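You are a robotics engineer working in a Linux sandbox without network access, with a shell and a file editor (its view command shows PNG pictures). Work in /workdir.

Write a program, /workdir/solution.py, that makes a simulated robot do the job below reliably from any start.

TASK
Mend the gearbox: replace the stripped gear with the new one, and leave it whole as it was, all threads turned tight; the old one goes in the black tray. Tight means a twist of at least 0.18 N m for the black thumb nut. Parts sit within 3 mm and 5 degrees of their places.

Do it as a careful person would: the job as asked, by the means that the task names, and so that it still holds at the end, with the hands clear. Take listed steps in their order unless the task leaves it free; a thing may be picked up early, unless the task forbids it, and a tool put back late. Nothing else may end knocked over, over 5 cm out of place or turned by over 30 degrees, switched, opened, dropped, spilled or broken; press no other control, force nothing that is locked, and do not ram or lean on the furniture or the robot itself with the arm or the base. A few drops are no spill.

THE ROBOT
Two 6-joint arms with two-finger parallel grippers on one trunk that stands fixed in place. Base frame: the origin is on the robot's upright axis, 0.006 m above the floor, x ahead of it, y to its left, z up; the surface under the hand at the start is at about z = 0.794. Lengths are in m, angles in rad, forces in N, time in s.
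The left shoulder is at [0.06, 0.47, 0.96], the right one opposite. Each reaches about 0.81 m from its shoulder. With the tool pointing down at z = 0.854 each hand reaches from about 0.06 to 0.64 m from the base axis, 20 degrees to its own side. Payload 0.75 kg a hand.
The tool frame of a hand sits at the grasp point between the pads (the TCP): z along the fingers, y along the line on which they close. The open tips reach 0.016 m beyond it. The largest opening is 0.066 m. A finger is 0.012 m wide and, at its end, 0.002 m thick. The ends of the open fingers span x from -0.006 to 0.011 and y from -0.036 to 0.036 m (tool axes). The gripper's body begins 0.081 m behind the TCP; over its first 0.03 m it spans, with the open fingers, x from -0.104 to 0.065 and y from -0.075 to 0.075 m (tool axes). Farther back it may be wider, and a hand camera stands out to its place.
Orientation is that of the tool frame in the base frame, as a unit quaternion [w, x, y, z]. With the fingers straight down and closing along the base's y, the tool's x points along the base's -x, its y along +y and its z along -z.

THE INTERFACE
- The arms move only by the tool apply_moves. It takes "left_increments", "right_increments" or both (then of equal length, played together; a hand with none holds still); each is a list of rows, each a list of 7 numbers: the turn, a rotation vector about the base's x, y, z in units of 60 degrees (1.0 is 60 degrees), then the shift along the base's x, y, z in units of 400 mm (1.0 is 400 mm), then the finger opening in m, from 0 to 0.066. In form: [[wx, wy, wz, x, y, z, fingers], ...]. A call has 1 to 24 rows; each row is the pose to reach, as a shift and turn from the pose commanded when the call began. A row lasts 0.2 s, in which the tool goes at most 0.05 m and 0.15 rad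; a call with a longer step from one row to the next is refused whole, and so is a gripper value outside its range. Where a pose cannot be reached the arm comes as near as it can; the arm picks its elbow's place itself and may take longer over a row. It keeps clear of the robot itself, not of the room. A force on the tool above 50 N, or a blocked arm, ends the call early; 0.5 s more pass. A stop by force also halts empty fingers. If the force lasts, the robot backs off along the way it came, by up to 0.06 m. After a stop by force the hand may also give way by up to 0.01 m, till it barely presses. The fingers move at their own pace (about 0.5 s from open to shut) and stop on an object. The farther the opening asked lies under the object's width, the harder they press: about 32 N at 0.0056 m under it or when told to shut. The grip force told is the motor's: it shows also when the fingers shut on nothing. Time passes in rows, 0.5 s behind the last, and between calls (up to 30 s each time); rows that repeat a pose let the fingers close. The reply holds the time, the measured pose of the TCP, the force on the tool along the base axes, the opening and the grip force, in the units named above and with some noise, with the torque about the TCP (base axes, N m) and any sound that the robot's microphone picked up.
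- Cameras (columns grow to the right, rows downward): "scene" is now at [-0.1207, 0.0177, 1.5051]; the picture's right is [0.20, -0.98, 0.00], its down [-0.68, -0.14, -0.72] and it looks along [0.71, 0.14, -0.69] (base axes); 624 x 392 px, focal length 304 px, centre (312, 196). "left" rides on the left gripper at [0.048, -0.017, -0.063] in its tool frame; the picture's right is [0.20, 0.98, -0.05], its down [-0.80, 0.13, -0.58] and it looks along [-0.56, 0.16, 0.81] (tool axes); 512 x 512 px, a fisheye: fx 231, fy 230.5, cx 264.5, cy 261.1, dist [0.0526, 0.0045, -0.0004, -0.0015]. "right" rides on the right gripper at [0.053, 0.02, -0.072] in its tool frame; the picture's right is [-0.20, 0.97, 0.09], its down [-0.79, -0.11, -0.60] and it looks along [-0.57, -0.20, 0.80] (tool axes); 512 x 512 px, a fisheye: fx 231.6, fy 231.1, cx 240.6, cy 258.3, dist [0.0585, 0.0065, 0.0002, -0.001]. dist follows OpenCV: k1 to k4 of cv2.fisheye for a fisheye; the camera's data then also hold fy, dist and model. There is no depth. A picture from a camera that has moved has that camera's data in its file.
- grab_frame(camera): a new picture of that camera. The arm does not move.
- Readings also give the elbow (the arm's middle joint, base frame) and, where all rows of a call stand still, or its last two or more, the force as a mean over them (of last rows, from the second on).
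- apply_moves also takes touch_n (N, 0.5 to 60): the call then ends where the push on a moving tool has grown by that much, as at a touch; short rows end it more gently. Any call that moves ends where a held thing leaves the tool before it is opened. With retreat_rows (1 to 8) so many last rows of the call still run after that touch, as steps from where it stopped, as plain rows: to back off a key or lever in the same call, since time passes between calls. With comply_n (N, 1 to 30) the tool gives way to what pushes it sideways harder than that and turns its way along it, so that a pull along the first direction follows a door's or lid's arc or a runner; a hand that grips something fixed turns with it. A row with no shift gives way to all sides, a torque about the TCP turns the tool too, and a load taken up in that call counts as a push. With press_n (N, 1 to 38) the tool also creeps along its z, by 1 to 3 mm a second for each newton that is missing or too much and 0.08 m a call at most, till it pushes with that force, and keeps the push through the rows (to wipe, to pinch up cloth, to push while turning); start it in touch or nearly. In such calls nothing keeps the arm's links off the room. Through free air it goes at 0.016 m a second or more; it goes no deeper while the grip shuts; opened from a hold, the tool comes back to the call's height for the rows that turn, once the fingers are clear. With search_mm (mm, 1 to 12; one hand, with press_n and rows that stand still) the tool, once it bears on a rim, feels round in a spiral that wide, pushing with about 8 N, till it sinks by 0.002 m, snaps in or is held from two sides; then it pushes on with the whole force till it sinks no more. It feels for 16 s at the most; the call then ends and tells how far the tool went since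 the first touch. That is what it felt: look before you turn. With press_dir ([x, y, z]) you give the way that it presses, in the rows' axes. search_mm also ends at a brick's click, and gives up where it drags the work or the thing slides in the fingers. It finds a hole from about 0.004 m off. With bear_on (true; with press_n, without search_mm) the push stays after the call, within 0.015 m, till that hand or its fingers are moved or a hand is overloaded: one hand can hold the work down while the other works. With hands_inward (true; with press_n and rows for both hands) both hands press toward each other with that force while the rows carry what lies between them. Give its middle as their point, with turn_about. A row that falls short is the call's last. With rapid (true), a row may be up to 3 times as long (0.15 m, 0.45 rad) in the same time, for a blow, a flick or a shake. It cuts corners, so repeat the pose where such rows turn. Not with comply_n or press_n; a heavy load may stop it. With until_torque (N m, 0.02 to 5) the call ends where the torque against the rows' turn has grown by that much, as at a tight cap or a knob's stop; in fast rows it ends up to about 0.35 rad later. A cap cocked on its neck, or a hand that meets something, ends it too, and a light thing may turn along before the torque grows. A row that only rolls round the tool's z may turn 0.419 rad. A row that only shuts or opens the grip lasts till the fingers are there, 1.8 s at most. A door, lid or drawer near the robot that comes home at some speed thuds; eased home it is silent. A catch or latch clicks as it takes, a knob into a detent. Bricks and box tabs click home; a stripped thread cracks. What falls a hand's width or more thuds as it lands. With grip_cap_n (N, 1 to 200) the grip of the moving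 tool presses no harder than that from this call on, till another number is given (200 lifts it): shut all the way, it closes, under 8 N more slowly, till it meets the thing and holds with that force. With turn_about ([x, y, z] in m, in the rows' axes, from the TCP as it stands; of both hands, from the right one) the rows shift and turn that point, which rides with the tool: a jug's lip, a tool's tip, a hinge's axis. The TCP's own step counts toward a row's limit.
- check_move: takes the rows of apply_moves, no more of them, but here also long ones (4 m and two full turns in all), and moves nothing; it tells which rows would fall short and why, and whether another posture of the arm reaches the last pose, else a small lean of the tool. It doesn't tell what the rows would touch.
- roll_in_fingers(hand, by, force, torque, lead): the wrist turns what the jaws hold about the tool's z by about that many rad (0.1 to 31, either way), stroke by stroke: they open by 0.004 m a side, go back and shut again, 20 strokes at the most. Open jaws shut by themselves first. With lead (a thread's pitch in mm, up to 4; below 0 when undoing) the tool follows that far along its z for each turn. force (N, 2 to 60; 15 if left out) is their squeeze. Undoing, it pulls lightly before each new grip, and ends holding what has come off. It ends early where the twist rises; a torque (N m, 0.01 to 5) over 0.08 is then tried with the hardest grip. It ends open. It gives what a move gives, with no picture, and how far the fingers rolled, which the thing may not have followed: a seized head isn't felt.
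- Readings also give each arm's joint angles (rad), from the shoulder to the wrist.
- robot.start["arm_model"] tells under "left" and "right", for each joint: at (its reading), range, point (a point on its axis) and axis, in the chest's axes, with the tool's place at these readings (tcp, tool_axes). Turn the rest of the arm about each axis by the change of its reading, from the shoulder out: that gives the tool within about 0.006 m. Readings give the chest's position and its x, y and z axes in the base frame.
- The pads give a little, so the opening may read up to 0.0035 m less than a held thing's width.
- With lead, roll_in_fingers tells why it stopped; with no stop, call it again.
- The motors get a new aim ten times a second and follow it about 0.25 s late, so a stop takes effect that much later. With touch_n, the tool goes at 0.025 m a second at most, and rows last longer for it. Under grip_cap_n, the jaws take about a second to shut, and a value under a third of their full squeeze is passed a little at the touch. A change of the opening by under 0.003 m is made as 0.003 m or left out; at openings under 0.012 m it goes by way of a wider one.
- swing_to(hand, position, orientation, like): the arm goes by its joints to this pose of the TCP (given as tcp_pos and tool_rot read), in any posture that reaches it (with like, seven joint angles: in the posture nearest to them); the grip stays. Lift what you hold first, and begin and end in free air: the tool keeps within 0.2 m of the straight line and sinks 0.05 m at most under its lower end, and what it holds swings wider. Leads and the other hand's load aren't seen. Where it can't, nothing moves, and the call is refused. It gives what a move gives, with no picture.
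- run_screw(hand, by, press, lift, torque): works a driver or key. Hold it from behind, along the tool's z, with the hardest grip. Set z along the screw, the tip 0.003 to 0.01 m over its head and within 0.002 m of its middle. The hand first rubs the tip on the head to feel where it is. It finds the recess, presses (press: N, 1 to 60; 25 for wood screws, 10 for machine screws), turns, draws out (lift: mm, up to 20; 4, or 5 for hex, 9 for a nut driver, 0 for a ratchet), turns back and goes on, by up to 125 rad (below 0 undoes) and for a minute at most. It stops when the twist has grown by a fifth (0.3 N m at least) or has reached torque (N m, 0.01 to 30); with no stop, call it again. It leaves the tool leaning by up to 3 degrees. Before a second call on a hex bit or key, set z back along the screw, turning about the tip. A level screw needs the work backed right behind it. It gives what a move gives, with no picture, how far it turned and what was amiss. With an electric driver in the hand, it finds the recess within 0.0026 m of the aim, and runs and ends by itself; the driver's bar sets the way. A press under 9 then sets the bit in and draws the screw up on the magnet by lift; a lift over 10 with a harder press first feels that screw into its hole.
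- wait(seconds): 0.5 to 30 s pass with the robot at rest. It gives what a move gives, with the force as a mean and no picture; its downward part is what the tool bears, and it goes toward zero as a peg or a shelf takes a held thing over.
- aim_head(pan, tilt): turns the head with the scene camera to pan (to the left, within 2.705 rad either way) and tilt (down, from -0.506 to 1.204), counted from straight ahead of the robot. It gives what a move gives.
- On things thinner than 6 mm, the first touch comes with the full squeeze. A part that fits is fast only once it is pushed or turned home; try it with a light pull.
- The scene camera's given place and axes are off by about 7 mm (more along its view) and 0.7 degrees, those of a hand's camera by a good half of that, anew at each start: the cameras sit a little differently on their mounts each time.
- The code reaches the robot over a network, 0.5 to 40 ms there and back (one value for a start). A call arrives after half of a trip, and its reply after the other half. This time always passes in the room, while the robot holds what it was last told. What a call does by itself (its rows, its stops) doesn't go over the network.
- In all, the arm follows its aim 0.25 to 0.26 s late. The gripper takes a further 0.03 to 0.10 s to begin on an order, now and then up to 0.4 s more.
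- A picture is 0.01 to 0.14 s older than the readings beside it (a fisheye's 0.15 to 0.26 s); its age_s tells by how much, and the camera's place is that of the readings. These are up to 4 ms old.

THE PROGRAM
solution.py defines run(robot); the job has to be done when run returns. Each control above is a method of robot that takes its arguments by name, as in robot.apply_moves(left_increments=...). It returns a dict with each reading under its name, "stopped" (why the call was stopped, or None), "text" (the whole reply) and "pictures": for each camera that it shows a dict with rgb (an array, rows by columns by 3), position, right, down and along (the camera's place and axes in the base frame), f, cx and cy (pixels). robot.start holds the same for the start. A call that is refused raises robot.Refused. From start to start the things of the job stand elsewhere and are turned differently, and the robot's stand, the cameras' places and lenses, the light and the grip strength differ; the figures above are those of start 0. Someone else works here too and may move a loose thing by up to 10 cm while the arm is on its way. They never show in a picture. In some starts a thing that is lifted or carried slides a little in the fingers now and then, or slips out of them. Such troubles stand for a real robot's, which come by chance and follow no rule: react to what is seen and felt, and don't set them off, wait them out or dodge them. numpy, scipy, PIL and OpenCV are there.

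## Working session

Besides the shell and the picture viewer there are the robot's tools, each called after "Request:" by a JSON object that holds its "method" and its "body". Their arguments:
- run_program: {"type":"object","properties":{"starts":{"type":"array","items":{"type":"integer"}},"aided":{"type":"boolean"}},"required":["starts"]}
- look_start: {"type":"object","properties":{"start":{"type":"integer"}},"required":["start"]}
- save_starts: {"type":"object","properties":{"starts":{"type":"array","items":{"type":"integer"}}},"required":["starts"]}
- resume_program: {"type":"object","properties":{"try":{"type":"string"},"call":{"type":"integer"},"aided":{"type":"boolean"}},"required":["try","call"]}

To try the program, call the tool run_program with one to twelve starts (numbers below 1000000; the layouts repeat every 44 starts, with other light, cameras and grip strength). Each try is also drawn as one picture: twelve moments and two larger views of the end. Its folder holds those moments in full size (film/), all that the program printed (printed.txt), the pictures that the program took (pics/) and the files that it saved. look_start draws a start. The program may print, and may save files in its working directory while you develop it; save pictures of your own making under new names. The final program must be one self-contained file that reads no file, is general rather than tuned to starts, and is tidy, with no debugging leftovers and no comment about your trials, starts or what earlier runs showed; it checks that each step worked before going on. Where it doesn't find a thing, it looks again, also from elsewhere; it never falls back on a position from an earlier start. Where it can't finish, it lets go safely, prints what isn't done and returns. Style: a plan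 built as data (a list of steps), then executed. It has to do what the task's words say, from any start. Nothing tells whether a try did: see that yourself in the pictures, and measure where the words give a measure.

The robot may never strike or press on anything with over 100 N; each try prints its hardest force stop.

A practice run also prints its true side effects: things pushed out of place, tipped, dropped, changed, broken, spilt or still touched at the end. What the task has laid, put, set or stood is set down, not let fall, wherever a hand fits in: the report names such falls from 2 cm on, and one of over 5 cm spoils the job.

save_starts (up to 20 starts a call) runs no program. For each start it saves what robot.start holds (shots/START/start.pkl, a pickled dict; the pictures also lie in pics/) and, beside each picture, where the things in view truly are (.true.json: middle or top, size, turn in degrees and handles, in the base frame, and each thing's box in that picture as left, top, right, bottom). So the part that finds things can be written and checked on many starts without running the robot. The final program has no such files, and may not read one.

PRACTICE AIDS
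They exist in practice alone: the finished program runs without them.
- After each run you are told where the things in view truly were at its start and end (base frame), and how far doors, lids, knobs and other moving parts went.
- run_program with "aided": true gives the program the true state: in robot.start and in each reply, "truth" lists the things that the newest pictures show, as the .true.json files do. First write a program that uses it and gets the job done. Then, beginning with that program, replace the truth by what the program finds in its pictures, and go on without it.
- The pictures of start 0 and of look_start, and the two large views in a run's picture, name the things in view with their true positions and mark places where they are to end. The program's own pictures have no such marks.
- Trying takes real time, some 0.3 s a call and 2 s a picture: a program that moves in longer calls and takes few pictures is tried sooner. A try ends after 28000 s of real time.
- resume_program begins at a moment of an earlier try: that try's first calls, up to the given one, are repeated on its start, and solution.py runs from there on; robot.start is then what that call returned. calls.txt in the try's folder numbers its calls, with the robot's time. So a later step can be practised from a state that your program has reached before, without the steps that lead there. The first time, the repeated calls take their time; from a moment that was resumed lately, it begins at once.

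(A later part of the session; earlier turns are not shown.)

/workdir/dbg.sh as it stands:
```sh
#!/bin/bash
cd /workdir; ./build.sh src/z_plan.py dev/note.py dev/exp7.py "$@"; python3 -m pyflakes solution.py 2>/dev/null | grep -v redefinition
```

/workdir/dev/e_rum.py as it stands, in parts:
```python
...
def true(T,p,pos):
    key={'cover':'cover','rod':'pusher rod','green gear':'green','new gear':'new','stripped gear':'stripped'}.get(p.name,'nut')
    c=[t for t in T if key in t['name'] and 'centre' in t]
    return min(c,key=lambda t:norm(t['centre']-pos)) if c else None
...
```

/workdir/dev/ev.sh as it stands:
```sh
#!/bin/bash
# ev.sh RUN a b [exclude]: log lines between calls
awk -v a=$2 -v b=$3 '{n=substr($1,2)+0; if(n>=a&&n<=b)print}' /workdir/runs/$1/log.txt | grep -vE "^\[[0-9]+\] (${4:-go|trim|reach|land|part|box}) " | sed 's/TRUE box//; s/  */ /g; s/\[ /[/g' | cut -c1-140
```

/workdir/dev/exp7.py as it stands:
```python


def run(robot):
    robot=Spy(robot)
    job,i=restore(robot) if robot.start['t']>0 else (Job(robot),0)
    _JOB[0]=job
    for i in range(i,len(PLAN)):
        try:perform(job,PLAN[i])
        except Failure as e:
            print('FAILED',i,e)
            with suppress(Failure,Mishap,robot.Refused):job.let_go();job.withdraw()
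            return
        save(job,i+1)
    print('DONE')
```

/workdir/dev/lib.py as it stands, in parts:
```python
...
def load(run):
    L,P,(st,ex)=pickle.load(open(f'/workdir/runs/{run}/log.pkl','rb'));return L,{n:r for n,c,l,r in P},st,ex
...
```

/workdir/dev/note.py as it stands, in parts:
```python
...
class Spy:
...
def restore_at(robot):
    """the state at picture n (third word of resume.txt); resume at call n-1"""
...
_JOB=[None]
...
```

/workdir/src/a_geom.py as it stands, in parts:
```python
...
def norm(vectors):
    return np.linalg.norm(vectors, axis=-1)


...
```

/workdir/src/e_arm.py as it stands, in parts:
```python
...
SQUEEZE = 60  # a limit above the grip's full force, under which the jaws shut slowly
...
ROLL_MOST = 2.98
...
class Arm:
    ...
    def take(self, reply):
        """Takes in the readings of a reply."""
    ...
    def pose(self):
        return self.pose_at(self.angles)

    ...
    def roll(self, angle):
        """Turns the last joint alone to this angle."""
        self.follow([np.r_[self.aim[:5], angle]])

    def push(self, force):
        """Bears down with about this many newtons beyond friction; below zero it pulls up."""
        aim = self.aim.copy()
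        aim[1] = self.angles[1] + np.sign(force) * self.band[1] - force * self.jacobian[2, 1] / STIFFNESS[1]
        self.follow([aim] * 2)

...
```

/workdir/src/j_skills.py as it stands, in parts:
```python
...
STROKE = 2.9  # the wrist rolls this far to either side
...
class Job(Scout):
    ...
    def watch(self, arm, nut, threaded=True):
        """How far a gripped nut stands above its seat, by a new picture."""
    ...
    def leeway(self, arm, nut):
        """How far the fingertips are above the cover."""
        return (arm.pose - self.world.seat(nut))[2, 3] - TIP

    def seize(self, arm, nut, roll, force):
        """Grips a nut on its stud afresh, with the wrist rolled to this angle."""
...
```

```bash
cd /workdir/dev; ./ev.sh 037_start192 706 1380 'go|trim|reach|land|part|box|look' | cut -c1-110 | head -120
```

```text
[722] hold 0.0253 [0.4 0. 20.9] [-1.2 37.7 -0. ] True
[722] bite first nut 10.47
[725] hold 0.0253 [0.5 0. 20.9] [-1.5 43.2 0. ] True
[731] hold 0.0253 [0.5 0. 20.8] [0.2 43.8 -0. ] True
[735] hold 0.0253 [0.5 0. 20.8] [-1.2 45.6 0. ] True
[740] down 0 7.55 [-0. 1.3 -7.5 -7.7 -8.1 -9.9]
[742] hold 0.0253 [-0.2 0. 20.9] [-1.9 77.2 0. ] True
[742] seen 7.41 [0.2 -0.9 -7.4 18.9 12.6 -4.4]
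[746] nut 6.37 1.0 [-0.2 0.2 19.1] 9.45 -0.0041
[757] nut 5.35 1.0 [-0.2 0.2 20.2] 9.51 0.0019
[770] nut 4.37 1.0 [-0.5 0.2 20.9] 9.26 -0.0003
[782] nut 3.47 1.0 [0.7 0.1 19.1] 6.59 -0.0025
[819] nut 2.26 1.0 [-0.7 0.2 20.3] 6.59 0.0025
[857] nut 1.42 0.95 [0.4 0.1 19.3] 4.68 0.0015
[893] nut 0.51 0.95 [-0.6 0.1 21.6] 6.09 0.0005
[931] nut -0.23 0.97 [-0.3 0.2 22.3] 6.04 -0.0013
[937] nut -0.2 0.97 [-0.3 0.2 21.6] 5.37 -0.0009
[940] twist 4.0 0.22 0.22 0.19 0.14 0.13 0.09 0.0253
[944] nut -0.3 0.95 [-0.9 0.1 19.7] 3.44 0.0006
[954] nut 0.09 1.0 [0.5 0.2 20. ] 4.08 0.0009
[960] nut 0.53 0.95 [0.6 0. 18.4] 2.94 -0.002
[965] nut 1.07 0.95 [1.2 -0.3 16.7] 1.8 0.005
[970] nut 0.84 0.97 [1.6 -0.2 15.6] 0.47 0.0018
[970] twist 4.0 0.14 0.13 0.28 0.25 0.28 0.24 0.24 0.18 0.16 0.0252
[974] nut 0.94 0.95 [1.6 -0.2 15.5] 0.49 0.0025
[983] nut 0.15 1.0 [-2.1 -0.1 24.4] 8.61 -0.0127
[987] twist 4.0 0.03 0.06 0.08 0.0253
[991] nut 0.3 1.0 [-2.6 -0.2 22.7] 6.99 -0.0008
[1002] nut 1.27 1.0 [-0.3 -0.3 21.8] 7.08 0.002
[1008] nut 1.98 0.97 [-0.3 -0.7 19.2] 5.15 -0.0019
[1011] twist 4.0 0.18 0.18 0.23 0.14 0.12 0.08 0.0252
[1015] nut 0.67 1.0 [-1.2 -0.3 17.8] 2.42 0.0037
[1025] nut 0.09 1.0 [-1.5 -0.1 24.3] 8.37 -0.008
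[1029] twist 4.0 0.12 0.0 0.09 0.0253
[1033] nut 0.28 1.0 [-1.7 -0.3 22.3] 6.54 -0.0038
[1045] nut 1.29 1.0 [0. -0.3 20.1] 5.43 0.0052
[1051] nut 0.61 0.97 [-0. -0.1 17.8] 2.39 0.0018
[1056] nut 1.13 0.95 [0. -0.3 15.7] 0.86 -0.0021
[1061] nut 1.01 0.97 [0.8 -0.2 15.6] 0.59 -0.0001
[1061] twist 4.0 0.16 0.26 0.24 0.26 0.16 0.16 0.16 0.33 0.35 0.0253
[1065] nut 0.96 0.97 [0.7 -0.2 15.6] 0.59 0.0012
[1075] nut 0.27 1.0 [0.2 -0. 24.8] 9.09 -0.0077
[1081] nut 0.46 1.0 [0.1 -0. 23. ] 7.44 -0.0029
[1086] nut 0.89 0.97 [-0. -0.2 21.6] 6.53 0.0093
[1091] nut 1.59 1.0 [0.3 -0.4 20. ] 5.56 -0.0008
[1091] twist 4.0 0.15 0.14 0.15 0.07 0.11 0.26 0.26 0.29 0.27 0.0253
[1095] nut 1.58 1.0 [0.3 -0.4 19.9] 5.49 0.0004
[1108] nut 0.11 1.0 [-3.1 0. 25.8] 9.95 -0.0092
[1112] twist 4.0 0.04 -0.01 0.09 0.0248
[1116] nut 0.4 1.0 [-4.9 -0.2 23.9] 8.43 -0.0001
[1127] nut 0.57 1.0 [-3.8 -0.1 22.9] 7.52 0.0024
[1133] nut 1.74 0.87 [-4.9 -0.4 21.1] 6.83 -0.0017
[1136] twist 4.0 0.22 0.32 0.15 -0.01 0.15 0.14 0.0236
[1140] nut 1.02 0.95 [-6.6 -0.4 20.7] 5.81 0.0056
[1151] nut 0.14 1.0 [-2. -0. 24.5] 8.62 -0.0037
[1155] twist 4.0 0.19 0.07 0.11 0.025
[1159] nut 0.42 1.0 [-3.6 -0.3 23. ] 7.44 -0.0031
[1172] nut 0.61 1.0 [-3.7 -0.1 22.1] 6.78 -0.0002
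[1178] nut 1.0 0.95 [-4.9 -0.2 20.2] 5.2 -0.0072
[1181] twist 4.0 0.14 0.22 0.08 0.07 0.11 0.17 0.0238
[1185] nut 1.62 0.97 [-6.4 -0.4 19.4] 5.09 0.0038
[1196] nut 0.53 1.0 [-5.2 -0.2 24.9] 9.49 -0.015
[1200] twist 4.0 0.17 0.02 0.03 0.0163
[1202] MISHAP the fingers do not hold the first nut
[1203] letgo first nut 0.0161 True [371. 195. 847.6]
[1211] merits [259. 147.1 196.6 176. ]
[1211] on_seat first nut 0.82
[1227] nut 0.63 0.97 [-2.9 -0. 21.8] 6.46 -0.0177
[1233] nut 1.32 1.0 [-4.7 -0.2 20.1] 5.38 0.0081
[1238] nut 1.33 1.0 [-6.3 -0.4 18.4] 3.7 -0.0028
[1241] twist 4.0 0.14 0.21 0.27 0.17 0.11 0.12 0.02 0.13 0.12 0.0226
[1243] MISHAP the fingers do not hold the first nut
[1244] letgo first nut 0.0225 True [369.9 203.3 850.5]
[1252] merits [228.4 167.4 201.2 165. ]
[1252] on_seat first nut 0.86
[1267] nut 0.43 1.0 [-2.3 -0. 20.7] 5.13 -0.026
[1273] nut 1.36 0.97 [-3.7 -0.2 19.3] 4.63 0.0036
[1278] nut 0.74 0.82 [-5.1 -0.4 18.3] 3.05 -0.0037
[1283] nut 1.36 0.95 [-6.7 -0.3 17.9] 3.21 -0.0052
[1283] twist 4.0 0.11 0.19 0.18 0.34 0.06 0.08 0.07 0.17 0.18 0.0234
[1287] nut 1.12 0.89 [-6.8 -0.3 18. ] 3.12 0.0002
[1296] nut 0.06 1.0 [-2.7 0. 25. ] 9.1 0.0002
[1302] nut 0.2 0.97 [-3. 0.1 23.5] 7.7 -0.0012
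[1305] twist 4.0 0.18 0.2 0.25 0.02 0.12 0.18 0.0248
[1309] nut 0.57 1.0 [-4.6 -0.3 22.7] 7.27 -0.0032
[1318] nut 0.12 1.0 [-0.8 0.1 22.1] 6.21 0.0019
[1324] nut 0.3 0.95 [-1.4 -0.1 20.4] 4.7 -0.0002
[1329] nut 1.19 1.0 [-2.9 -0.4 19.7] 4.9 0.0057
[1334] nut 0.8 1.0 [-4.2 -0.2 19.2] 4.02 -0.0048
[1334] twist 4.0 0.25 0.28 0.31 0.28 0.28 0.13 0.21 0.29 0.31 0.025
[1338] nut 0.81 1.0 [-4.2 -0.2 19.3] 4.04 0.0003
[1347] nut -0.04 1.0 [-1.7 0.1 23.8] 7.8 -0.0073
[1353] nut 0.22 0.97 [-1.7 0.1 22.1] 6.37 -0.0013
[1358] nut 1.41 1.0 [-3.1 -0.2 20.7] 6.18 0.0061
[1363] nut 0.51 0.88 [-4.5 0.1 20.3] 4.84 -0.0057
[1363] twist 4.0 0.2 0.23 0.29 0.32 0.23 0.13 0.18 0.26 0.25 0.025
[1367] nut 0.48 0.93 [-4.5 0.1 20.3] 4.83 0.0005
[1372] seated first nut [-0.6 -0. 0.6 0.6 -4.7 0. ]
[1373] CHECKPOINT 13 call 1373 t 1498.5 cpu 78
[1373] choice second nut left 2.21 [0. 0. 0.] [431.5 83.1 849.8]
```

```bash
cd /workdir; cat src/e_arm.py
```

```text
# ---------------------------------------------------------------- arms

JOINTS = [0, 1, 3, 4, 5, 6]
STIFFNESS = np.array([80.0, 80.0, 80.0, 10.0, 10.0, 10.0])  # N m per rad
JUMP = np.array([2.0, 7.0, 7.0, 7.0, 7.0, 7.0]) * 1e-3  # how far a joint slips once it breaks loose, rad
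SAG = np.array([0.0, -18.0, 0.0, 0.0, -16.0, 0.0]) * 1e-3  # lag that bears the arm's weight, rad
PRESSING = 2.8  # N m at the shoulder: more than friction gives, so the hand bears on something
SQUEEZE = 60  # a limit above the grip's full force, under which the jaws shut slowly
ELBOW_LEAST = 0.35
ROLL_MOST = 2.98
LEAN_FIRST = np.array([1, 1, 1, 0.02, 0.02, 0.02])
REST = np.array([0.3, -0.65, 1.75, 0.0, 1.8, 0.0])  # folded up beside the shoulder
WIDE = 0.066
DOWN = np.diag([-1.0, 1.0, -1.0])


def pointing_down(position, yaw):
    """A tool pose with the fingers down and the camera looking along yaw."""
    return frame(rot(UP * yaw) @ DOWN, position)


Shot = namedtuple("Shot", "view angles opening")


class Arm:
    """One arm: its kinematics, its friction and what is known about its true pose."""

    def __init__(self, robot, side, unknowns):
        self.robot, self.side = robot, side
        self.offset, self.bend, self.play = unknowns.reshape(3, 6)  # kept up to date by World
        model, chest = robot.start["arm_model"][side], np.array(robot.start["chest position"])
        self.axes = unit(np.array(model["axis"])[JOINTS])
        self.pivots = np.array(model["point"])[JOINTS] + chest
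        self.zero = np.array(model["at"])[JOINTS]
        self.tool = frame(Rotation.from_matrix(np.array(model["tool_axes"]).T).as_matrix(), model["tcp"] + chest)
        self.limits = np.array(model["range"])[JOINTS].T
        self.limits[0, [2, 4]] = 0.28, 0.12  # neither elbow nor wrist is ever told to go straight
        self.shoulder = self.pivots[1]
        self.link_length = norm(self.pivots[2] - self.shoulder)  # of the upper arm and of the forearm
        self.hand_length = norm(self.tool[:3, 3] - self.pivots[4])
        self.undoing = -np.sign(self.axes[5] @ self.tool[:3, 2])  # the way the last joint undoes a nut
        self.band = np.array([2.5, 22.0, 9.0, 4.0, 4.0, 4.0]) * 1e-3  # lag that friction causes, rad
        self.jaws, self.resting, self.flicked = WIDE, False, np.zeros(6, bool)
        self.take(robot.start)
        self.sag = SAG
        self.aim = self.solve(pointing_down(self.pose[:3, 3], 0), self.angles) - self.sag
        self.first = Shot(View(robot.start["pictures"][side]), self.angles, self.opening)
        self.bracket = self.told = inv(self.pose) @ self.first.view.pose

    def forward(self, angles):
        """The tool's pose and the Jacobian at these joint angles."""
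        pose, axes, pivots = np.eye(4), [], []
        for axis, pivot, angle in zip(self.axes, self.pivots, angles - self.zero):
            axes.append(pose[:3, :3] @ axis)
            pivots.append(apply(pose, pivot))
            turn = rot(axis * angle)
            pose = pose @ frame(turn, pivot - turn @ pivot)
        pose = pose @ self.tool
        return pose, np.hstack([np.cross(axes, pose[:3, 3] - pivots), axes]).T

    def solve(self, goal, angles):
        """Joint angles near the given ones that reach goal, or come near it with the elbow still bent."""
        for _ in range(30):
            pose, jacobian = self.forward(angles + self.offset)
            miss = gap(goal, moved(pose, self.play))
            if norm(miss) < 1e-5:
                break
            step = np.linalg.solve(jacobian.T @ jacobian + 1e-5 * np.eye(6), jacobian.T @ miss)
            if angles[2] + step[2] < ELBOW_LEAST:
                step[2] = ELBOW_LEAST - angles[2]
                rest = np.arange(6) != 2
                step[rest] = np.linalg.lstsq(jacobian[:, rest] * LEAN_FIRST[:, None],
                                             (miss - jacobian[:, 2] * step[2]) * LEAN_FIRST, rcond=None)[0]
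            angles = angles + step * min(1.0, 0.4 / max(abs(step).max(), 1e-9))
            if norm(step) < 1e-5:
                break
        return angles

    def take(self, reply):
        """Takes in the readings of a reply."""
        self.reply = reply
        position = np.array(reply[self.side + "_tcp_pos"])
        angles = np.array(reply[self.side + "_joint angles"])[JOINTS]
        pose, jacobian = self.forward(angles)
        self.angles = angles + np.linalg.pinv(jacobian[:3]) @ (position - pose[:3, 3])
        self.jacobian = jacobian
        self.opening = reply[self.side + "_opening"]
        wrench = np.r_[reply[self.side + "_contact_force"], reply[self.side + "_moment"]]
        self.twist, self.strain = wrench[5], wrench @ jacobian[:, 1] * np.sign(jacobian[2, 1])

    def pose_at(self, angles):
        """The best knowledge of the tool's true pose at these readings."""
        return moved(self.forward(angles + self.offset)[0], self.play)

    @property
    def pose(self):
        return self.pose_at(self.angles)

    @property
    def mount(self):
        """The camera's true pose in the tool's axes."""
        return nudge(self.bend) @ self.bracket

    @property
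    def lag(self):
        return self.aim - self.angles

    def follow(self, path, retreat=True, shut_rows=0, **options):
        """Commands a list of joint angles, in as many rows and calls as that takes. Blocked, it backs off."""
        rows = [self.aim]
        for angles in np.clip(path, *(self.limits - self.sag)):
            change = angles - rows[-1]
            six = self.forward(rows[-1] + change / 2)[1] @ change
            count = int(max(norm(six[:3]) / 0.044, norm(six[3:]) / (0.135 if change[:5].any() else 0.4))) + 1
            rows += list(np.linspace(rows[-1], angles, count + 1)[1:])
        self.aim, self.flicked = rows[-1], np.zeros(6, bool)
        poses = [self.forward(row + self.sag)[0] for row in rows]
        for first in range(0, len(rows) - 1, 24):
            steps = [gap(pose, poses[first]) for pose in poses[first + 1:first + 25]]
            steps = [np.r_[step[3:] / np.radians(60), step[:3] / 0.4, self.jaws * (row >= shut_rows)].tolist()
                     for row, step in enumerate(steps, first)]
            self.take(self.robot.apply_moves(**{self.side + "_increments": steps}, **options))
            why = self.reply["stopped"] or "out of reach" in self.reply["text"] and "a place is out of reach"
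            if why:
                self.aim = self.angles - self.sag
                if retreat and "left the tool" not in why:
                    self.follow(rows[norm(rows - self.angles).argmin()::-1][:4], retreat=False)
                raise Mishap(why)

    def relax(self, lag=None):
        """In free air, a lag beyond friction, or beyond the given one, counts as sag."""
        excess = self.lag - (np.clip(self.lag, -self.band, self.band) if lag is None else lag)
        self.aim, self.sag = self.aim - excess, self.sag + excess

    def go(self, *goals, pace=0.03, **options):
        """Moves through free air along straight lines, leading each joint by its friction."""
        angles, lag, path = self.angles, self.lag, []
        for goal in goals:
            end = self.solve(goal, angles)
            roll = np.clip(wrap(end[5]), -ROLL_MOST, ROLL_MOST)
            origin = self.pose_at(angles)
            six = gap(self.pose_at(np.r_[end[:5], angles[5]]), origin)
            count = int(max(norm(six[:3]) / pace, norm(six[3:]) / 0.12)) + 1
            straight = angles
            for k, turned in enumerate(np.linspace(angles[5], roll, count + 1)[1:], 1):
                straight = self.solve(moved(origin, six * k / count), straight)
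                ahead = np.r_[straight[:5], turned]
                lag = np.clip(lag + 4 * (ahead - angles) * self.band / JUMP, -self.band, self.band)
                angles = ahead
                path.append(angles + lag)
        self.follow(path, **options)
        note("go", self.lag * 1000, round(self.angles[5], 2), self.strain)
        if self.strain < PRESSING:
            self.relax()

    def swing(self, *postures):
        """Moves through free air joint by joint."""
        self.play[:] = 0
        self.follow(postures)
        self.relax()

    def rest(self):
        """Folds the arm and swings it out of the way."""
        if not self.resting:
            self.swing(np.r_[self.angles[0], REST[1:5], self.angles[5]], REST)
            self.resting = True

    def unfold(self, goal):
        """Swings the resting arm towards goal and unfolds it to there."""
        if self.resting:
            way = goal[:3, 3] - self.shoulder
            waist = self.axes[0, 2] * np.arctan2(way[1], way[0])
            end = self.solve(goal, np.array([waist, 0.7, 1.0, 0.0, 1.4, 0.0]))
            end[5] = np.clip(wrap(end[5]), -ROLL_MOST, ROLL_MOST)
            self.resting = False
            self.swing(np.r_[waist, REST[1:5], end[5]], end)

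    def roll(self, angle):
        """Turns the last joint alone to this angle."""
        self.follow([np.r_[self.aim[:5], angle]])

    def push(self, force):
        """Bears down with about this many newtons beyond friction; below zero it pulls up."""
        aim = self.aim.copy()
        aim[1] = self.angles[1] + np.sign(force) * self.band[1] - force * self.jacobian[2, 1] / STIFFNESS[1]
        self.follow([aim] * 2)

    def land(self, lowest, firmness=1.0):
        """Sinks till something bears the hand (True) or the tool is down at the height lowest (False)."""
        force = 1.2
        while self.pose[2, 3] > lowest:
            height = self.pose[2, 3]
            self.push(force)
            note("land", (self.pose[2, 3] - height) * 1000, self.lag * 1000, self.strain)
            still = height - self.pose[2, 3] < 0.8 * MM
            if self.strain > PRESSING * (firmness + 0.4 * (not still)) or force > 6:
                return True
            force = force + 0.9 if still else 1.2
        return False

    def wiggle(self, width, twist=0.0):
        """Circles the wrist, wider and then narrower again, so that a held part finds its way."""
        phases = np.arange(1, 24)
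        sizes = np.sin(np.pi * phases / 23) ** 0.6
        self.follow([self.aim + size * np.array([0, 0, 0, width * np.cos(1.1 * phase), width * np.sin(1.1 * phase),
                                                 twist * np.sin(1.9 * phase)]) for phase, size in zip(phases, sizes)])

    def upright(self, position):
        """The pose at position with the fingers straight down and the wrist turned as it is."""
        return pointing_down(position, yaw_of(self.pose) + np.pi)

    def trim(self, goal, tolerance, point=(0, 0, 0), length=0.0, height=None):
        """Brings a point of the tool over its goal with the wrist alone, which has the least friction.

        The tolerance also holds this length away from the point. With a height, it gives up once the hand
        is that far above or below the goal; without, it allows for the arc on which the hand will land.
        """
        for tolerance in tolerance * np.linspace(0.95, 1.7, 12):
            lever = self.pose[:3, :3] @ point
            slopes = self.jacobian[:3] + np.cross(self.jacobian[3:].T, lever).T
            miss = apply(goal, point) - apply(self.pose, point)
            if height is None:
                miss -= slopes[:, 1] * miss[2] / slopes[2, 1]
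            elif abs(miss[2]) > height:
                break
            miss[2], slopes[2] = length * gap(goal, self.pose)[5], max(length, MM) * self.jacobian[5]
            note("trim", miss * 1000, self.lag * 1000)
            if norm(miss) < tolerance:
                return True
            need = np.r_[0, 0, 0, np.linalg.solve(slopes[:, 3:], miss)]
            active = abs(need) * norm(slopes.T) > 0.55 * tolerance
            self.relax(np.where(active & self.flicked, 0.6 * need, self.lag))
            end = self.angles + np.where(active, need, self.lag)
            if not self.flicked.any():
                end[1] = self.angles[1]  # a strained shoulder would creep while the wrist shakes
            away = end - active * 0.025
            self.follow([away, away, end, end])
            self.relax(self.lag * [0.5, 1, 0.5, 1, 1, 1])
            self.flicked = active
        return False

    def reach(self, goal, tolerance=0.6 * MM, height=1.2 * MM, **trim):
        """Moves to goal and corrects what friction leaves; False if something is in the way."""
        sags, places = [], []
        for lax in np.linspace(1, 2, 8):
            sags.append(self.sag)
            self.go(goal, pace=0.012)
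            miss = gap(goal, self.pose)
            note("reach", miss * 1000, self.lag * 1000)
            if abs(miss[2]) < height * lax and norm(miss[:2]) < 2.5 * MM * lax:
                if self.trim(goal, tolerance * lax, height=height * lax + MM, **trim):
                    break
                continue
            places.append(miss[:3])
            stuck = len(places) > 2 and np.ptp(places[-3:] @ unit(miss[:3])) < 0.1 * norm(miss[:3]) > 0.3 * MM
            stuck &= miss[2] < height * lax  # nothing is in the way upward
            if stuck or self.strain > 1.5 * PRESSING and miss[2] < -height:
                self.ease(sags[-3 if stuck else -1])
                note("blocked")
                return False
        return True

    def ease(self, sag):
        """Stops pressing: what was counted as sag since it had this value was an obstacle."""
        self.relax(self.lag + self.sag - sag)
        self.follow([self.angles] * 2)

    def grip(self, opening, force=SQUEEZE, pressing=False):
        """Works the jaws; unless it is to keep pressing, with the arm unstrained, so that the hand stays put."""
        aim = self.aim if pressing else self.angles
        if opening and not self.jaws:
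            self.follow([aim] * 2)
        self.jaws = opening
        self.follow([aim] * 4, grip_cap_n=force)
        for _ in range(3):
            if abs(self.opening - opening) > 2 * MM and self.reply[self.side + "_grip_force"] < 5:
                self.take(self.robot.wait(seconds=0.5))

    def snap(self):
        """A picture of the hand's camera with the readings that go with it, taken at rest."""
        self.take(self.robot.wait(seconds=0.5))
        return Shot(View(self.robot.grab_frame(camera=self.side)["pictures"][self.side]), self.angles, self.opening)

    def calibrate(self, shots):
        """Finds where the camera truly sits from the fingers' outlines."""
        fit = Fit(lambda x: [(shot.view, fingers(moved(self.told, x), shot.opening), 2) for shot in shots],
                  [4 * MM] * 3 + [0.002] * 3, (45, 30, 16, 8, 4, 2, 2))
        note("calibrate", self.side, fit.x * 1000, fit.share)
        if fit.share < 0.5:
            raise Failure(f"the {self.side} camera does not show the fingers")
        self.bracket = moved(self.told, fit.x)
```

```bash
cd /workdir/dev; ./ev.sh 037_start230 706 1370 'go|trim|reach|land|part|box|look|merits' | cut -c1-100 | head -100; ./ev.sh 037_start230 1370 2850 | grep twist | cut -c1-100
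```

```text
[706] CHECKPOINT 12 call 706 t 864.6 cpu 43
[706] choice first nut right 1.78 [0. 0. 0.] [427.4 -60.2 848.5]
[725] hold 0.0216 [-0.6 0.1 21.9] [-0. 24.1 -0. ] True
[725] bite first nut 7.27
[728] hold 0.0216 [-0.6 0.1 21.3] [-0.9 7.1 0. ] True
[734] hold 0.0216 [-0.9 0. 22.7] [-1.2 35.6 0. ] True
[737] hold 0.0216 [-0.7 -0. 22.7] [-0.7 52. 0. ] True
[746] down 0 5.08 [0.4 0.4 -5.1 14. -0.8 -4.8]
[748] hold 0.0216 [-0.6 -0.1 22.8] [-0.7 72. 0. ] True
[748] seen 4.9 [0.5 0.3 -4.9 5.5 20.1 -5.7]
[752] nut 3.55 0.89 [-0.5 0. 20.2] 7.62 -0.0092
[768] nut 2.57 0.89 [-1.4 0. 15.5] 2.03 -0.0217
[780] nut 1.94 0.92 [-0.8 -0. 19. ] 4.92 -0.0173
[817] nut 1.38 0.87 [-0.7 -0.1 19.6] 5.01 -0.0229
[857] nut 0.76 0.89 [-0.9 -0.1 21.3] 6.08 -0.0133
[893] nut -0.14 0.95 [-0.8 -0.1 21.1] 4.94 -0.0134
[899] nut -0.25 0.95 [-1. -0.1 21.1] 4.88 -0.064
[899] twist 5.5 0.23 0.27 0.22 0.0216
[903] nut -0.58 0.92 [-1. -0.1 21.3] 4.67 -0.0059
[915] nut -0.01 0.77 [1.3 -0.1 23.1] 7.12 -0.0044
[921] nut -0.1 0.78 [1.2 -0. 22.9] 6.8 -0.094
[921] twist 7.0 0.17 0.24 0.28 0.0216
[925] nut 0.02 0.82 [1.2 0. 22.9] 6.86 -0.0015
[934] nut 0.27 0.71 [-0.3 0.1 20.1] 4.34 0.0056
[940] nut -0.02 0.68 [-1. 0.1 16.9] 0.92 0.0
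[945] nut 0.18 0.71 [-1.1 0.1 16.5] 0.65 -0.0502
[945] twist 7 0.08 0.14 0.21 0.26 0.13 0.14 0.0216
[949] nut 0.12 0.71 [-1. 0.1 16.4] 0.57 -0.0013
[964] nut 0.17 0.89 [-3.9 0. 21.9] 6.1 0.0052
[970] nut 0.17 0.7 [-6.8 -0. 19.1] 3.26 -0.0027
[973] twist 7.0 0.08 0.17 0.2 0.24 0.05 0.03 0.0184
[975] MISHAP the fingers do not hold the first nut
[977] letgo first nut 0.018 True [434. -61.3 847.9]
[984] on_seat first nut 1.0
[998] nut 0.14 0.79 [0.5 -0.1 19.8] 3.97 -0.18
[1004] nut 0.26 0.61 [0.1 -0.1 16. ] 0.29 -0.011
[1009] nut 0.13 0.75 [-0.8 -0.1 16.1] 0.21 -0.036
[1014] nut -0.02 0.76 [-0.9 -0.1 16.1] 0.0677 -0.13
[1014] twist 7 0.18 0.17 0.16 0.25 0.3 0.34 0.34 0.32 0.33 0.0216
[1018] nut 0.04 0.81 [-0.9 -0.1 16. ] 0.0531 -0.0065
[1027] nut -0.34 0.82 [-5.5 -0.1 19.5] 3.13 -0.0149
[1031] twist 7 0.1 0.08 0.03 0.0196
[1035] nut 0.04 0.78 [-8.1 -0.1 16.5] 0.51 0.0039
[1054] nut -0.52 0.66 [0.7 -0. 19. ] 2.52 -0.19
[1060] nut -0.23 0.73 [0.7 0.1 16.2] 0.0041 -0.0165
[1065] nut 0.03 0.76 [0.5 -0.1 16.4] 0.42 0.0012
[1070] nut -0.06 0.81 [0.4 0.1 16.2] 0.0935 -0.11
[1070] twist 7 0.23 0.18 0.17 0.23 0.2 0.26 0.19 0.3 0.32 0.0216
[1074] nut 0.01 0.78 [0.5 0. 16.1] 0.11 -0.0032
[1082] MISHAP the fingers do not hold the first nut
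[1084] letgo first nut 0.0 True [429.5 -62.2 848.1]
[1089] on_seat first nut 1.0
[1089] drag right 0.42 [0. 0. 3.1] [46.5 -65.8 0. 0. 0. 1073.6]
[1099] dragging [45.1 -62. -0.1 0. -0. 1075.5] [0. 0. 0. 0. 0. 0.]
[1100] dragging [43. -59.4 0.3 -0.4 0.2 1019.3] [-1.7 -1.8 2. 0. 0. -5.5]
[1101] dragging [40.8 -57.3 0.2 0.8 -1.7 956.8] [-3.3 -5.6 8.3 0. -3.5 -5.5]
[1102] dragging [41.3 -54.4 0.2 -1.7 -5.3 899. ] [-7.2 -5.6 8.3 -4.6 -3.5 -9.5]
[1103] dragging [37.9 -48. 0.2 -0.7 3.5 842.6] [-7.2 -5.6 8.3 -4.6 -3.5 -11.2]
[1104] dragging [34.1 -41.7 -0.2 2.2 -2.8 772.2] [-5.8 -5.6 8.3 -4.6 -2.7 -1. ]
[1105] dragging [31.2 -35.1 0.3 -1.5 -1.7 713.7] [-5.5 -5.6 8.3 -4.6 -2.7 -1. ]
[1106] dragging [27.9 -29.9 -0.1 1.9 2.7 653.3] [-5.5 -5.6 8.3 -4.6 -2.1 -1. ]
[1107] dragging [24.8 -25.4 -0.1 2.9 -4.2 594.5] [-5.5 -5.6 8.3 -4.6 -2.1 -1. ]
[1108] dragging [21.9 -20. -0. 2.3 -3.2 534.7] [-5.5 -5.6 8.3 -4.6 -3.5 -1. ]
[1109] dragging [18.6 -15.5 -0.1 -1.4 -1.3 478.1] [-5.5 -5.6 8.3 -5.6 -3.5 -1. ]
[1110] dragging [14. -11.7 -0.3 -3.1 3.5 420.5] [-5.1 -5.6 8.3 -5.6 -0.9 -1. ]
[1111] dragging [11.3 -9. -0.3 -2.3 3.4 367.3] [-5.1 -1.9 3. -5.6 4.6 -5.9]
[1112] dragging [9.4 -6. -0.1 0.7 -2.8 307.5] [-5.1 0.4 -0.7 -5.6 4.6 -5.9]
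[1113] dragging [5.8 -4.3 0.2 -2.6 -1. 254.7] [-5.1 0.4 -0.7 -7.9 4.6 -7.9]
[1114] dragging [2.9 -2.5 -0.4 -1.6 -2. 195.7] [-5.1 0.4 -0.7 -10.8 4.6 -7.9]
[1115] dragging [-0.1 -0.7 -0.2 -0.4 -0.4 135.9] [-5.1 0.4 -0.7 -11.4 4.6 -7.9]
[1116] dragging [-1.3 0.4 -0. -0.8 -0.6 82.4] [-1.9 0.4 -0.7 -12.5 4.3 -10.5]
[1117] dragging [-1.6 0.5 -0. -0.6 3.5 20.1] [-0.3 0.4 -0.4 -12.5 4.3 -10.5]
[1124] dragged [-0.9 -0.5 -0. 0. 0. 20. ]
[1142] nut 0.23 0.89 [-0.5 -0.1 22.1] 6.32 -0.17
[1148] nut 0.18 0.76 [-0.4 0. 20. ] 4.13 -0.003
[1153] nut -0.41 0.7 [-0.7 0.1 19.1] 2.63 -0.0129
[1158] nut -0.36 0.58 [-0.7 -0. 18.4] 2.01 -0.11
[1158] twist 7 0.19 0.17 0.13 0.1 0.19 0.23 0.23 0.25 0.26 0.0216
[1162] nut -0.35 0.63 [-0.7 0. 18.4] 2.03 -0.0027
[1173] nut 0.09 0.77 [-0.6 -0.2 19.7] 3.75 -0.0025
[1179] nut 0.04 0.69 [-1. -0.2 18. ] 2.02 -0.0114
[1182] twist 7.0 0.15 0.15 0.1 0.0 0.14 0.23 0.0216
[1186] nut 0.07 0.72 [-1.3 -0.2 16.2] 0.33 0.0013
[1201] nut 0.41 0.76 [-0.1 0.1 21.8] 6.21 -0.17
[1207] nut 0.26 0.74 [-0.2 0.1 19.5] 3.78 -0.0089
[1212] nut 0.16 0.76 [-0.3 -0. 17.7] 1.88 0.0037
[1217] nut 0.03 0.76 [-0.3 -0.1 16.8] 0.8 -0.0706
[1217] twist 7 0.18 0.14 0.07 0.08 0.09 0.26 0.27 0.24 0.22 0.0212
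[1221] nut -0.03 0.76 [-0.3 -0. 16.8] 0.74 0.0036
[1235] nut -0.24 0.74 [-2.7 -0.2 20.7] 4.46 -0.004
[1239] twist 7 0.1 0.15 0.11 0.0216
[1243] nut 0.28 0.66 [-3.3 -0. 17.6] 1.87 0.0039
[1254] nut 0.06 0.7 [0.4 0.1 19.5] 3.57 -0.17
[1260] nut 0.17 0.7 [-0.3 0.1 18. ] 2.17 -0.0379
[1265] nut 0.13 0.68 [-0.7 0.1 17.6] 1.72 -0.0988
[1265] twist 7 0.14 0.22 0.25 0.27 0.29 0.25 0.0216
[1269] nut 0.21 0.78 [-0.7 0.1 17.4] 1.64 -0.0063
[1279] nut -0.79 0.74 [-1.5 0. 22.6] 5.85 -0.0023
[1285] nut -0.6 0.69 [-1.8 -0.1 20.7] 4.13 -0.0056
[1290] nut -0.26 0.66 [-1.8 0.1 18.7] 2.49 -0.0303
[1441] twist 7 0.06 0.17 0.24 0.17 0.14 0.21 0.22 0.23 0.23 0.0216
[1461] twist 7 0.2 0.26 0.23 0.0216
[1487] twist 7 0.14 0.18 0.19 0.25 0.25 0.22 0.0216
[1508] twist 7 0.08 0.06 0.06 0.0216
[1527] twist 7 0.15 0.07 0.11 0.0216
[1559] twist 7 0.28 0.19 0.19 0.16 0.16 0.15 0.24 0.27 0.21 0.0216
[1591] twist 7 0.17 0.12 0.12 0.2 0.11 0.24 0.28 0.29 0.24 0.0216
[1623] twist 7.0 0.15 0.17 0.23 0.26 0.12 0.15 0.18 0.25 0.24 0.0212
[1647] twist 7 0.07 0.13 0.24 0.29 0.24 0.29 0.0216
[1665] twist 7 0.08 0.06 0.08 0.0216
[1695] twist 7 0.19 0.1 0.21 0.27 0.31 0.27 0.0216
[1712] twist 7 0.07 0.1 0.14 0.0216
[1744] twist 7.0 0.09 0.17 0.23 0.22 0.26 0.2 0.08 0.13 0.19 0.0216
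[1763] twist 7 0.19 0.19 0.23 0.022
[1793] twist 7.0 0.25 0.24 0.25 0.19 0.13 0.06 0.13 0.16 0.23 0.0216
[1812] twist 7 0.19 0.25 0.25 0.0216
[1838] twist 7 0.09 0.2 0.22 0.27 0.25 0.28 0.0216
[2065] twist 7.0 0.13 0.18 0.22 0.22 0.28 0.24 0.26 0.32 0.33 0.0216
[2095] twist 7.0 0.07 0.15 0.22 0.19 0.25 0.1 0.11 0.2 0.24 0.0212
[2113] twist 7.0 0.04 0.06 0.11 0.0216
[2132] twist 7.0 0.06 0.07 0.16 0.0216
[2159] twist 7.0 0.25 0.21 0.18 0.16 0.12 0.06 0.022
[2177] twist 7.0 0.08 0.14 0.11 0.0216
[2200] twist 7.0 0.0 0.14 0.22 0.0216
[2239] twist 7 0.18 0.15 0.16 0.11 0.19 0.2 0.24 0.21 0.26 0.0216
[2262] twist 7.0 0.19 0.12 0.15 0.1 0.11 0.12 0.0216
[2286] twist 7.0 0.17 0.2 0.09 0.05 0.03 0.19 0.0216
[2313] twist 7 0.17 0.25 0.26 0.28 0.32 0.26 0.0216
[2343] twist 7.0 0.13 0.18 0.26 0.28 0.19 0.2 0.15 0.11 0.17 0.0216
[2365] twist 7.0 0.0 0.14 0.23 0.0216
[2398] twist 7.0 0.13 0.21 0.23 0.19 0.16 0.16 0.14 0.17 0.18 0.0216
[2488] twist 7.0 0.16 0.15 0.14 0.06 0.05 0.2 0.0216
[2514] twist 7 0.1 0.16 0.22 0.27 0.28 0.35 0.0216
[2543] twist 7.0 0.17 0.19 0.15 0.17 0.13 0.15 0.21 0.26 0.3 0.0216
[2579] twist 7.0 0.06 0.21 0.26 0.21 0.21 0.22 0.2 0.15 0.19 0.0216
[2596] twist 7.0 0.01 0.08 0.17 0.0216
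[2630] twist 7 0.12 0.21 0.24 0.23 0.19 0.26 0.26 0.22 0.32 0.0216
[2662] twist 7.0 0.16 0.29 0.28 0.22 0.24 0.14 0.18 0.13 0.13 0.0216
[2686] twist 7 0.11 0.22 0.25 0.23 0.36 0.21 0.0216
[2705] twist 7 0.14 0.12 0.07 0.0216
[2737] twist 7 0.14 0.17 0.11 0.12 0.23 0.23 0.2 0.29 0.25 0.0216
[2755] twist 7 0.14 0.08 0.03 0.0216
[2776] twist 7 -0.03 0.08 0.13 0.0216
[2804] twist 7.0 0.29 0.24 0.32 0.01 0.16 0.15 0.0212
[2839] twist 7 0.14 0.12 0.12 0.14 0.23 0.23 0.24 0.24 0.26 0.0216
```

```bash
cd /workdir/dev; cat note.py; cat exp9.py; python3 -c "
import json;d=json.load(open('/workdir/shots/0/pics/000_scene.true.json'));d=d if isinstance(d,list) else d.get('things',d)
print([t for t in d if 'nut' in str(t.get('name'))][:1])"
```

```text
import pickle,os,time as _time
np.set_printoptions(precision=1,suppress=True,linewidth=200)
_LOG=[];_T={};_TN=[None]
_NAMES={'cover':'red gearbox cover','rod':'orange pusher rod','white tray':'white spares tray'}
def note(*a,fit=None,truth=None):
    a=[round(float(x),4 if abs(x)<.1 else 2) if isinstance(x,(float,np.floating)) else x for x in a]
    if fit is not None:
        view,things,_=fit.scene(fit.x)[0];pts=[]
        for (s,pose),(P,E,N,W,_) in zip(things,fit.matches[0]):
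            p=view.project(apply(pose,P));pts.append(np.c_[p,(abs(((p-E)*N).sum(1))<1.2)&(W>.2)])
        with open('fits.pkl','ab') as f: pickle.dump((Spy.n,a[:2],np.vstack(pts).astype('f4'),[t[1] for t in things]),f)
    if truth is not None and _TN[0]:
        for t in _TN[0]:
            if t['name']=='gearbox' and 'centre' in t: a+=['TRUE box',t['centre'],t['yaw'],t['tilt'],'err',(truth.state[:2]-t['centre'][:2])*1000,round((truth.table-t['foot_top_z'][0])*1000,1),round(np.degrees(wrap(truth.state[3]))-t['yaw'],1),round(truth.size,3)]
    with open('log.txt','a') as f: print(f'[{Spy.n}]',*a,file=f)
def tr(*names):
    note('TRUTH',[(t['name'],t['centre'],t['foot_top_z'],t['yaw'],t['tilt']) for t in _TN[0] or [] if 'centre' in t and any(n in t['name'] for n in names)])
class Spy:
    n=0;hook=None
    def __init__(s,r): s.r=r;s.start=r.start;s.Refused=r.Refused;s.last=r.start;s.see(r.start)
    def see(s,r):
        _TN[0]=r.get('truth');_T.update({t['name']:t for t in r.get('truth') or [] if 'centre' in t})
    def __getattr__(s,k):
        def f(**a):
            if k=='apply_moves' and Spy.hook: Spy.hook(a)
            r=getattr(s.r,k)(**a);Spy.n+=1
            if k=='grab_frame': s.see(r);dump_state(Spy.n,a['camera'])
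            else:
                s.last=r
                ex=[l for l in r['text'].split('\n') if not l.startswith(('t:','left_','right_','chest','head ','left joints allow','right joints allow','stops so far','hardest press','stopped in row'))]
                if ex or r['stopped']: note('REPLY',k,r['stopped'],ex)
            with open('calls.pkl','ab') as fh: pickle.dump((Spy.n,k,a,{x:y for x,y in r.items() if x!='pictures'}),fh)
            return r
        return f
_ARM=('aim','sag','band','jaws','resting','bracket','told','angles','opening','jacobian','flicked')
def save(job,i):
    w=job.world
    for a in w.arms:a.take(job.robot.wait(seconds=.5)) if a is w.arms[0] else a.take(w.arms[0].reply)
    def h(p): return None if p.holder is None else 'w' if p.holder is w else w.arms.index(p.holder)
    d=dict(i=i,n=Spy.n,start=job.robot.start,state=w.state.copy(),cov=w.covariance,arms=[{k:getattr(a,k) for k in _ARM} for a in w.arms],
        parts=[(h(p),p.local,p.seat) for p in w.parts+w.trays],bench=job.planner.bench.__dict__ if job.planner else None,T=_T,
        job={k:v for k,v in job.__dict__.items() if isinstance(v,(np.ndarray,float,int,bool))},booked=[p.booked for p in w.parts])
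    pickle.dump(d,open(f'ck{i}.pkl','wb'));note('CHECKPOINT',i,'call',Spy.n,'t',w.arms[0].reply['t'],'cpu',round(_time.process_time()))
def restore(robot):
    """the checkpoint whose time is that of robot.start, from the run named in /workdir/dev/resume.txt"""
    run,i=open('/workdir/dev/resume.txt').read().split()[:2];d=pickle.load(open(f'/workdir/runs/{run}/ck{i}.pkl','rb'))
    now=robot.start;robot.start=d['start'];job=Job(robot);w=job.world;Spy.n=d['n'];_T.update(d['T'])
    w.state[:]=d['state'];w.covariance=d['cov'];job.__dict__.update(d['job'])
    for a,v in zip(w.arms,d['arms']):a.__dict__.update(v);a.take(now)
    for p,(h,l,s) in zip(w.parts+w.trays,d['parts']):p.holder=None if h is None else w if h=='w' else w.arms[h];p.local=l
    for p,b in zip(w.parts,d.get('booked',[])):p.booked=b
    b=Bench.__new__(Bench);b.__dict__.update(d['bench']);b.from_bulk=b.depth(b.from_clutter>-b.BULKY)-b.BULKY;job.planner=Planner(w,b)
    return job,d['i']
def restore_at(robot):
    """the state at picture n (third word of resume.txt); resume at call n-1"""
    run,i,n=open('/workdir/dev/resume.txt').read().split();now=robot.start;job,i=restore(robot);w=job.world
    with open(f'/workdir/runs/{run}/states.pkl','rb') as f:
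        while True:
            s=pickle.load(f)
            if s['n']==int(n):break
    w.state[:]=s['state'];w.covariance=s['cov'];Spy.n=int(n)-1
    for a,v in zip(w.arms,s['arms']):a.__dict__.update(v);a.take(now)
    for p,(h,l,_) in zip(w.parts+w.trays,s['parts']):p.holder=None if h is None else w if h=='w' else w.arms[h];p.local=l
    return job,i
_JOB=[None]
def dump_state(n,camera):
    job=_JOB[0]
    if job is None: return
    w=job.world
    def h(p): return None if p.holder is None else 'w' if p.holder is w else w.arms.index(p.holder)
    import traceback
    d=dict(n=n,camera=camera,state=w.state.copy(),cov=w.covariance,arms=[{k:getattr(a,k) for k in _ARM} for a in w.arms],parts=[(h(p),p.local,p.seat) for p in w.parts+w.trays],booked=[p.booked for p in w.parts],
        stack=[f.name for f in traceback.extract_stack()][:-2])
    with open('states.pkl','ab') as f: pickle.dump(d,f)


def run(robot):
    run,a,b,side=open('/workdir/dev/resume.txt').read().split()
    f=open(f'/workdir/runs/{run}/calls.pkl','rb')
    while True:
        n,k,args,r0=pickle.load(f)
        if n<int(a) or k=='grab_frame':continue
        r=getattr(robot,k)(**args);T=robot.grab_frame(camera=side)['truth']
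        print(n,r[side+'_tcp_pos'],r[side+'_opening'],[(t['centre'],t['yaw']) for t in T if t['name']=='red gearbox cover' and 'centre' in t])
        if n>=int(b):return
[{'name': 'black thumb nut', 'centre': [0.459, 0.146, 0.853], 'size': [0.025, 0.025, 0.014], 'yaw': -105.0, 'tilt': 0, 'foot_top_z': [0.846, 0.86], 'box': [304, 210, 312, 219]}]
```

```bash
cd /workdir; cat > dev/exp12.py <<'E'


def run(robot):
    robot=Spy(robot);job,i=restore_at(robot);_JOB[0]=job;w=job.world
    nut=[n for n in w.nuts if n.holder in w.arms][0];arm=nut.holder
    def show(tag):
        ts=[arm.twist]
        for _ in range(3):arm.take(robot.wait(seconds=.5));ts.append(arm.twist)
        job.watch(arm,nut);T=[t for t in _TN[0] if 'centre' in t]
        n=min((t for t in T if 'nut' in t['name']),key=lambda t:norm(t['centre']-arm.pose[:3,3]));c=[t for t in T if 'cover' in t['name']][0]
        print(tag,'j6 %.0f'%np.degrees(arm.angles[5]),ts,'rel %.1f'%((n['yaw']-c['yaw'])%360),'box',c['yaw'],'lee %.1f'%(job.leeway(arm,nut)*1000),arm.reply[arm.side+'_grip_force'])
    job.seize(arm,nut,STROKE*arm.undoing,SQUEEZE);arm.push(1);ts=[]
    while arm.aim[5]*arm.undoing>0.7-ROLL_MOST:
        arm.roll(arm.aim[5]-0.2*arm.undoing);ts.append(arm.twist)
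        if arm.twist>.1:break
    print(ts);show('wound')
    arm.push(3)
    for k in range(6):arm.roll(arm.aim[5]-0.05*arm.undoing);show('step')
    arm.roll(arm.angles[5]);arm.push(1)
    for by in (.4,.4,.55):
        job.seize(arm,nut,0,SQUEEZE);arm.push(3);show('fresh')
        arm.roll(arm.aim[5]-by*arm.undoing);show('flick');arm.roll(arm.angles[5]);arm.push(1)
    job.seize(arm,nut,0,SQUEEZE);arm.push(3);show('fresh')
    for k in range(7):arm.roll(arm.aim[5]+0.07*arm.undoing);show('undo')
E
echo "037_start230 12 857" > dev/resume.txt; ./dbg.sh dev/exp12.py; echo ok
```

```text
ok
```

Request:
{"method": "resume_program", "body": {"try": "037_start230", "call": 856, "aided": true}}

```text
start 230: the program ran to its end; ended at 1217 s after 205 calls; force stops 0; side effects: pusher nut0 is still touched; picture: runs/038_start230/film.png
truly, at the start (base frame, m): gearbox middle [0.431, -0.034, 0.825], turned -148.0 degrees; blue gear middle [0.464, -0.021, 0.819], turned -148.0 degrees; new gear middle [0.456, 0.2, 0.81], turned 109.0 degrees; green gear middle [0.42, -0.048, 0.832], turned -148.0 degrees; orange pusher rod middle [0.383, -0.054, 0.835], turned -148.0 degrees; red gearbox cover middle [0.431, -0.034, 0.843], turned -148.0 degrees; black thumb nut middle [0.472, 0.012, 0.853], turned 18.0 degrees; black thumb nut middle [0.393, -0.079, 0.853], turned 20.0 degrees; stripped gear middle [0.442, -0.034, 0.825], turned -148.0 degrees; black tray top [0.419, -0.279, 0.801], turned -110.0 degrees; white spares tray middle [0.46, 0.181, 0.803], turned -111.0 degrees; black tray middle [0.419, -0.279, 0.809], turned -110.0 degrees; gearbox leaflet middle [0.464, 0.473, 0.93], turned -98.0 degrees; charge current dial middle [0.724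, 0.078, 0.833], turned to 3.1 degrees (shut 0.0, open 250.0); yellow pack main plug middle [0.694, 0.246, 0.805], turned 65.0 degrees
truly, at the end (base frame, m): gearbox middle [0.369, -0.049, 0.825], turned 150.0 degrees; new gear middle [0.375, -0.059, 0.825], turned 168.0 degrees; green gear middle [0.352, -0.046, 0.832], turned 164.0 degrees; orange pusher rod middle [0.329, -0.016, 0.835], turned 149.0 degrees; red gearbox cover middle [0.369, -0.049, 0.843], turned 149.0 degrees; black thumb nut middle [0.429, -0.064, 0.852], turned 99.0 degrees; black thumb nut middle [0.456, -0.183, 0.804], turned 105.0 degrees; stripped gear middle [0.419, -0.281, 0.81], turned -154.0 degrees; black tray top [0.419, -0.279, 0.801], turned -110.0 degrees; black tray middle [0.419, -0.279, 0.809], turned -110.0 degrees; white spares tray middle [0.463, 0.178, 0.803], turned -111.0 degrees; dart magazine middle [0.671, -0.217, 0.812], turned -101.0 degrees; charge current dial middle [0.724, 0.078, 0.833], turned to 3.1 degrees (shut 0.0, open 250.0); charge lead connector middle [0.755, -0.054, 0.805], turned -45.0 degrees; black banana plug middle [0.752, 0.034, 0.814], turned -9.0 degrees; balance charger middle [0.742, 0.075, 0.815], turned -99.0 degrees
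truly, parts that move: charge current dial turns from 0 (shut) to 250 (open) degrees: 3.1 at the start, 3.1 to 3.1 on the way, 3.1 at the end; upper feed lip turns from 0 (shut) to 10 (open) degrees: -0 at the start, -0 to -0 on the way, -0 at the end; left flywheel turns from 0 (shut) to 360 (open) degrees: 0 at the start, 0 to 0 on the way, 0 at the end; right flywheel turns from 0 (shut) to 360 (open) degrees: 0 at the start, 0 to 0 on the way, 0 at the end; magazine follower slides from 0 (shut) to 66 (open) mm: -0 at the start, -0 to -0 on the way, -0 at the end
 j6 97 [np.float64(0.19), np.float64(0.15), np.float64(0.14), np.float64(0.14)] rel 312.0 box -149.0 lee 2.1 33.0
step j6 100 [np.float64(0.2), np.float64(0.21), np.float64(0.16), np.float64(0.1)] rel 311.0 box -151.0 lee 1.9 33.2
step j6 103 [np.float64(0.25), np.float64(0.15), np.float64(0.12), np.float64(0.13)] rel 309.0 box -151.0 lee 1.9 33.2
step j6 106 [np.float64(0.25), np.float64(0.17), np.float64(0.12), np.float64(0.08)] rel 308.0 box -153.0 lee 1.7 32.5
step j6 109 [np.float64(0.25), np.float64(0.18), np.float64(0.15), np.float64(0.14)] rel 308.0 box -155.0 lee 1.8 33.0
step j6 111 [np.float64(0.22), np.float64(0.16), np.float64(0.16), np.float64(0.1)] rel 307.0 box -157.0 lee 2.0 32.6
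step j6 114 [np.float64(0.17), np.float64(0.16), np.float64(0.1), np.float64(0.13)] rel 307.0 box -160.0 lee 1.8 33.3
fresh j6 1 [np.float64(0.0), np.float64(0.01), np.float64(-0.01), np.float64(0.02)] rel 307.0 box -160.0 lee 3.5 33.0
flick j6 23 [np.float64(0.25), np.float64(0.19), np.float64(0.19), np.float64(0.13)] rel 306.0 box 180.0 lee 2.6 32.8
fresh j6 1 [np.float64(0.0), np.float64(0.02), np.float64(0.02), np.float64(0.07)] rel 307.0 box 179.0 lee 3.5 32.5
flick j6 23 [np.float64(0.15), np.float64(0.15), np.float64(0.15), np.float64(0.14)] rel 306.0 box 157.0 lee 3.2 32.6
fresh j6 1 [np.float64(0.06), np.float64(0.01), np.float64(0.03), np.float64(0.04)] rel 306.0 box 157.0 lee 4.1 32.6
flick j6 32 [np.float64(0.22), np.float64(0.18), np.float64(0.17), np.float64(0.13)] rel 306.0 box 127.0 lee 3.6 33.1
fresh j6 -0 [np.float64(-0.02), np.float64(-0.02), np.float64(-0.01), np.float64(-0.02)] rel 306.0 box 127.0 lee 3.2 32.9
undo j6 -4 [np.float64(-0.22), np.float64(-0.14), np.float64(-0.1), np.float64(-0.09)] rel 306.0 box 130.0 lee 3.1 33.0
undo j6 -8 [np.float64(-0.15), np.float64(-0.15), np.float64(-0.1), np.float64(-0.09)] rel 307.0 box 133.0 lee 3.0 33.0
undo j6 -12 [np.float64(-0.23), np.float64(-0.17), np.float64(-0.11), np.float64(-0.04)] rel 308.0 box 136.0 lee 2.9 33.3
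undo j6 -16 [np.float64(-0.11), np.float64(-0.12), np.float64(-0.08), np.float64(-0.07)] rel 308.0 box 140.0 lee 2.6 33.0
undo j6 -20 [np.float64(-0.21), np.float64(-0.15), np.float64(-0.16), np.float64(-0.11)] rel 308.0 box 143.0 lee 2.6 33.2
undo j6 -24 [np.float64(-0.22), np.float64(-0.14), np.float64(-0.1), np.float64(-0.09)] rel 309.0 box 146.0 lee 2.5 32.6
undo j6 -28 [np.float64(-0.16), np.float64(-0.05), np.float64(-0.06), np.float64(-0.06)] rel 310.0 box 149.0 lee 2.4 33.3
```

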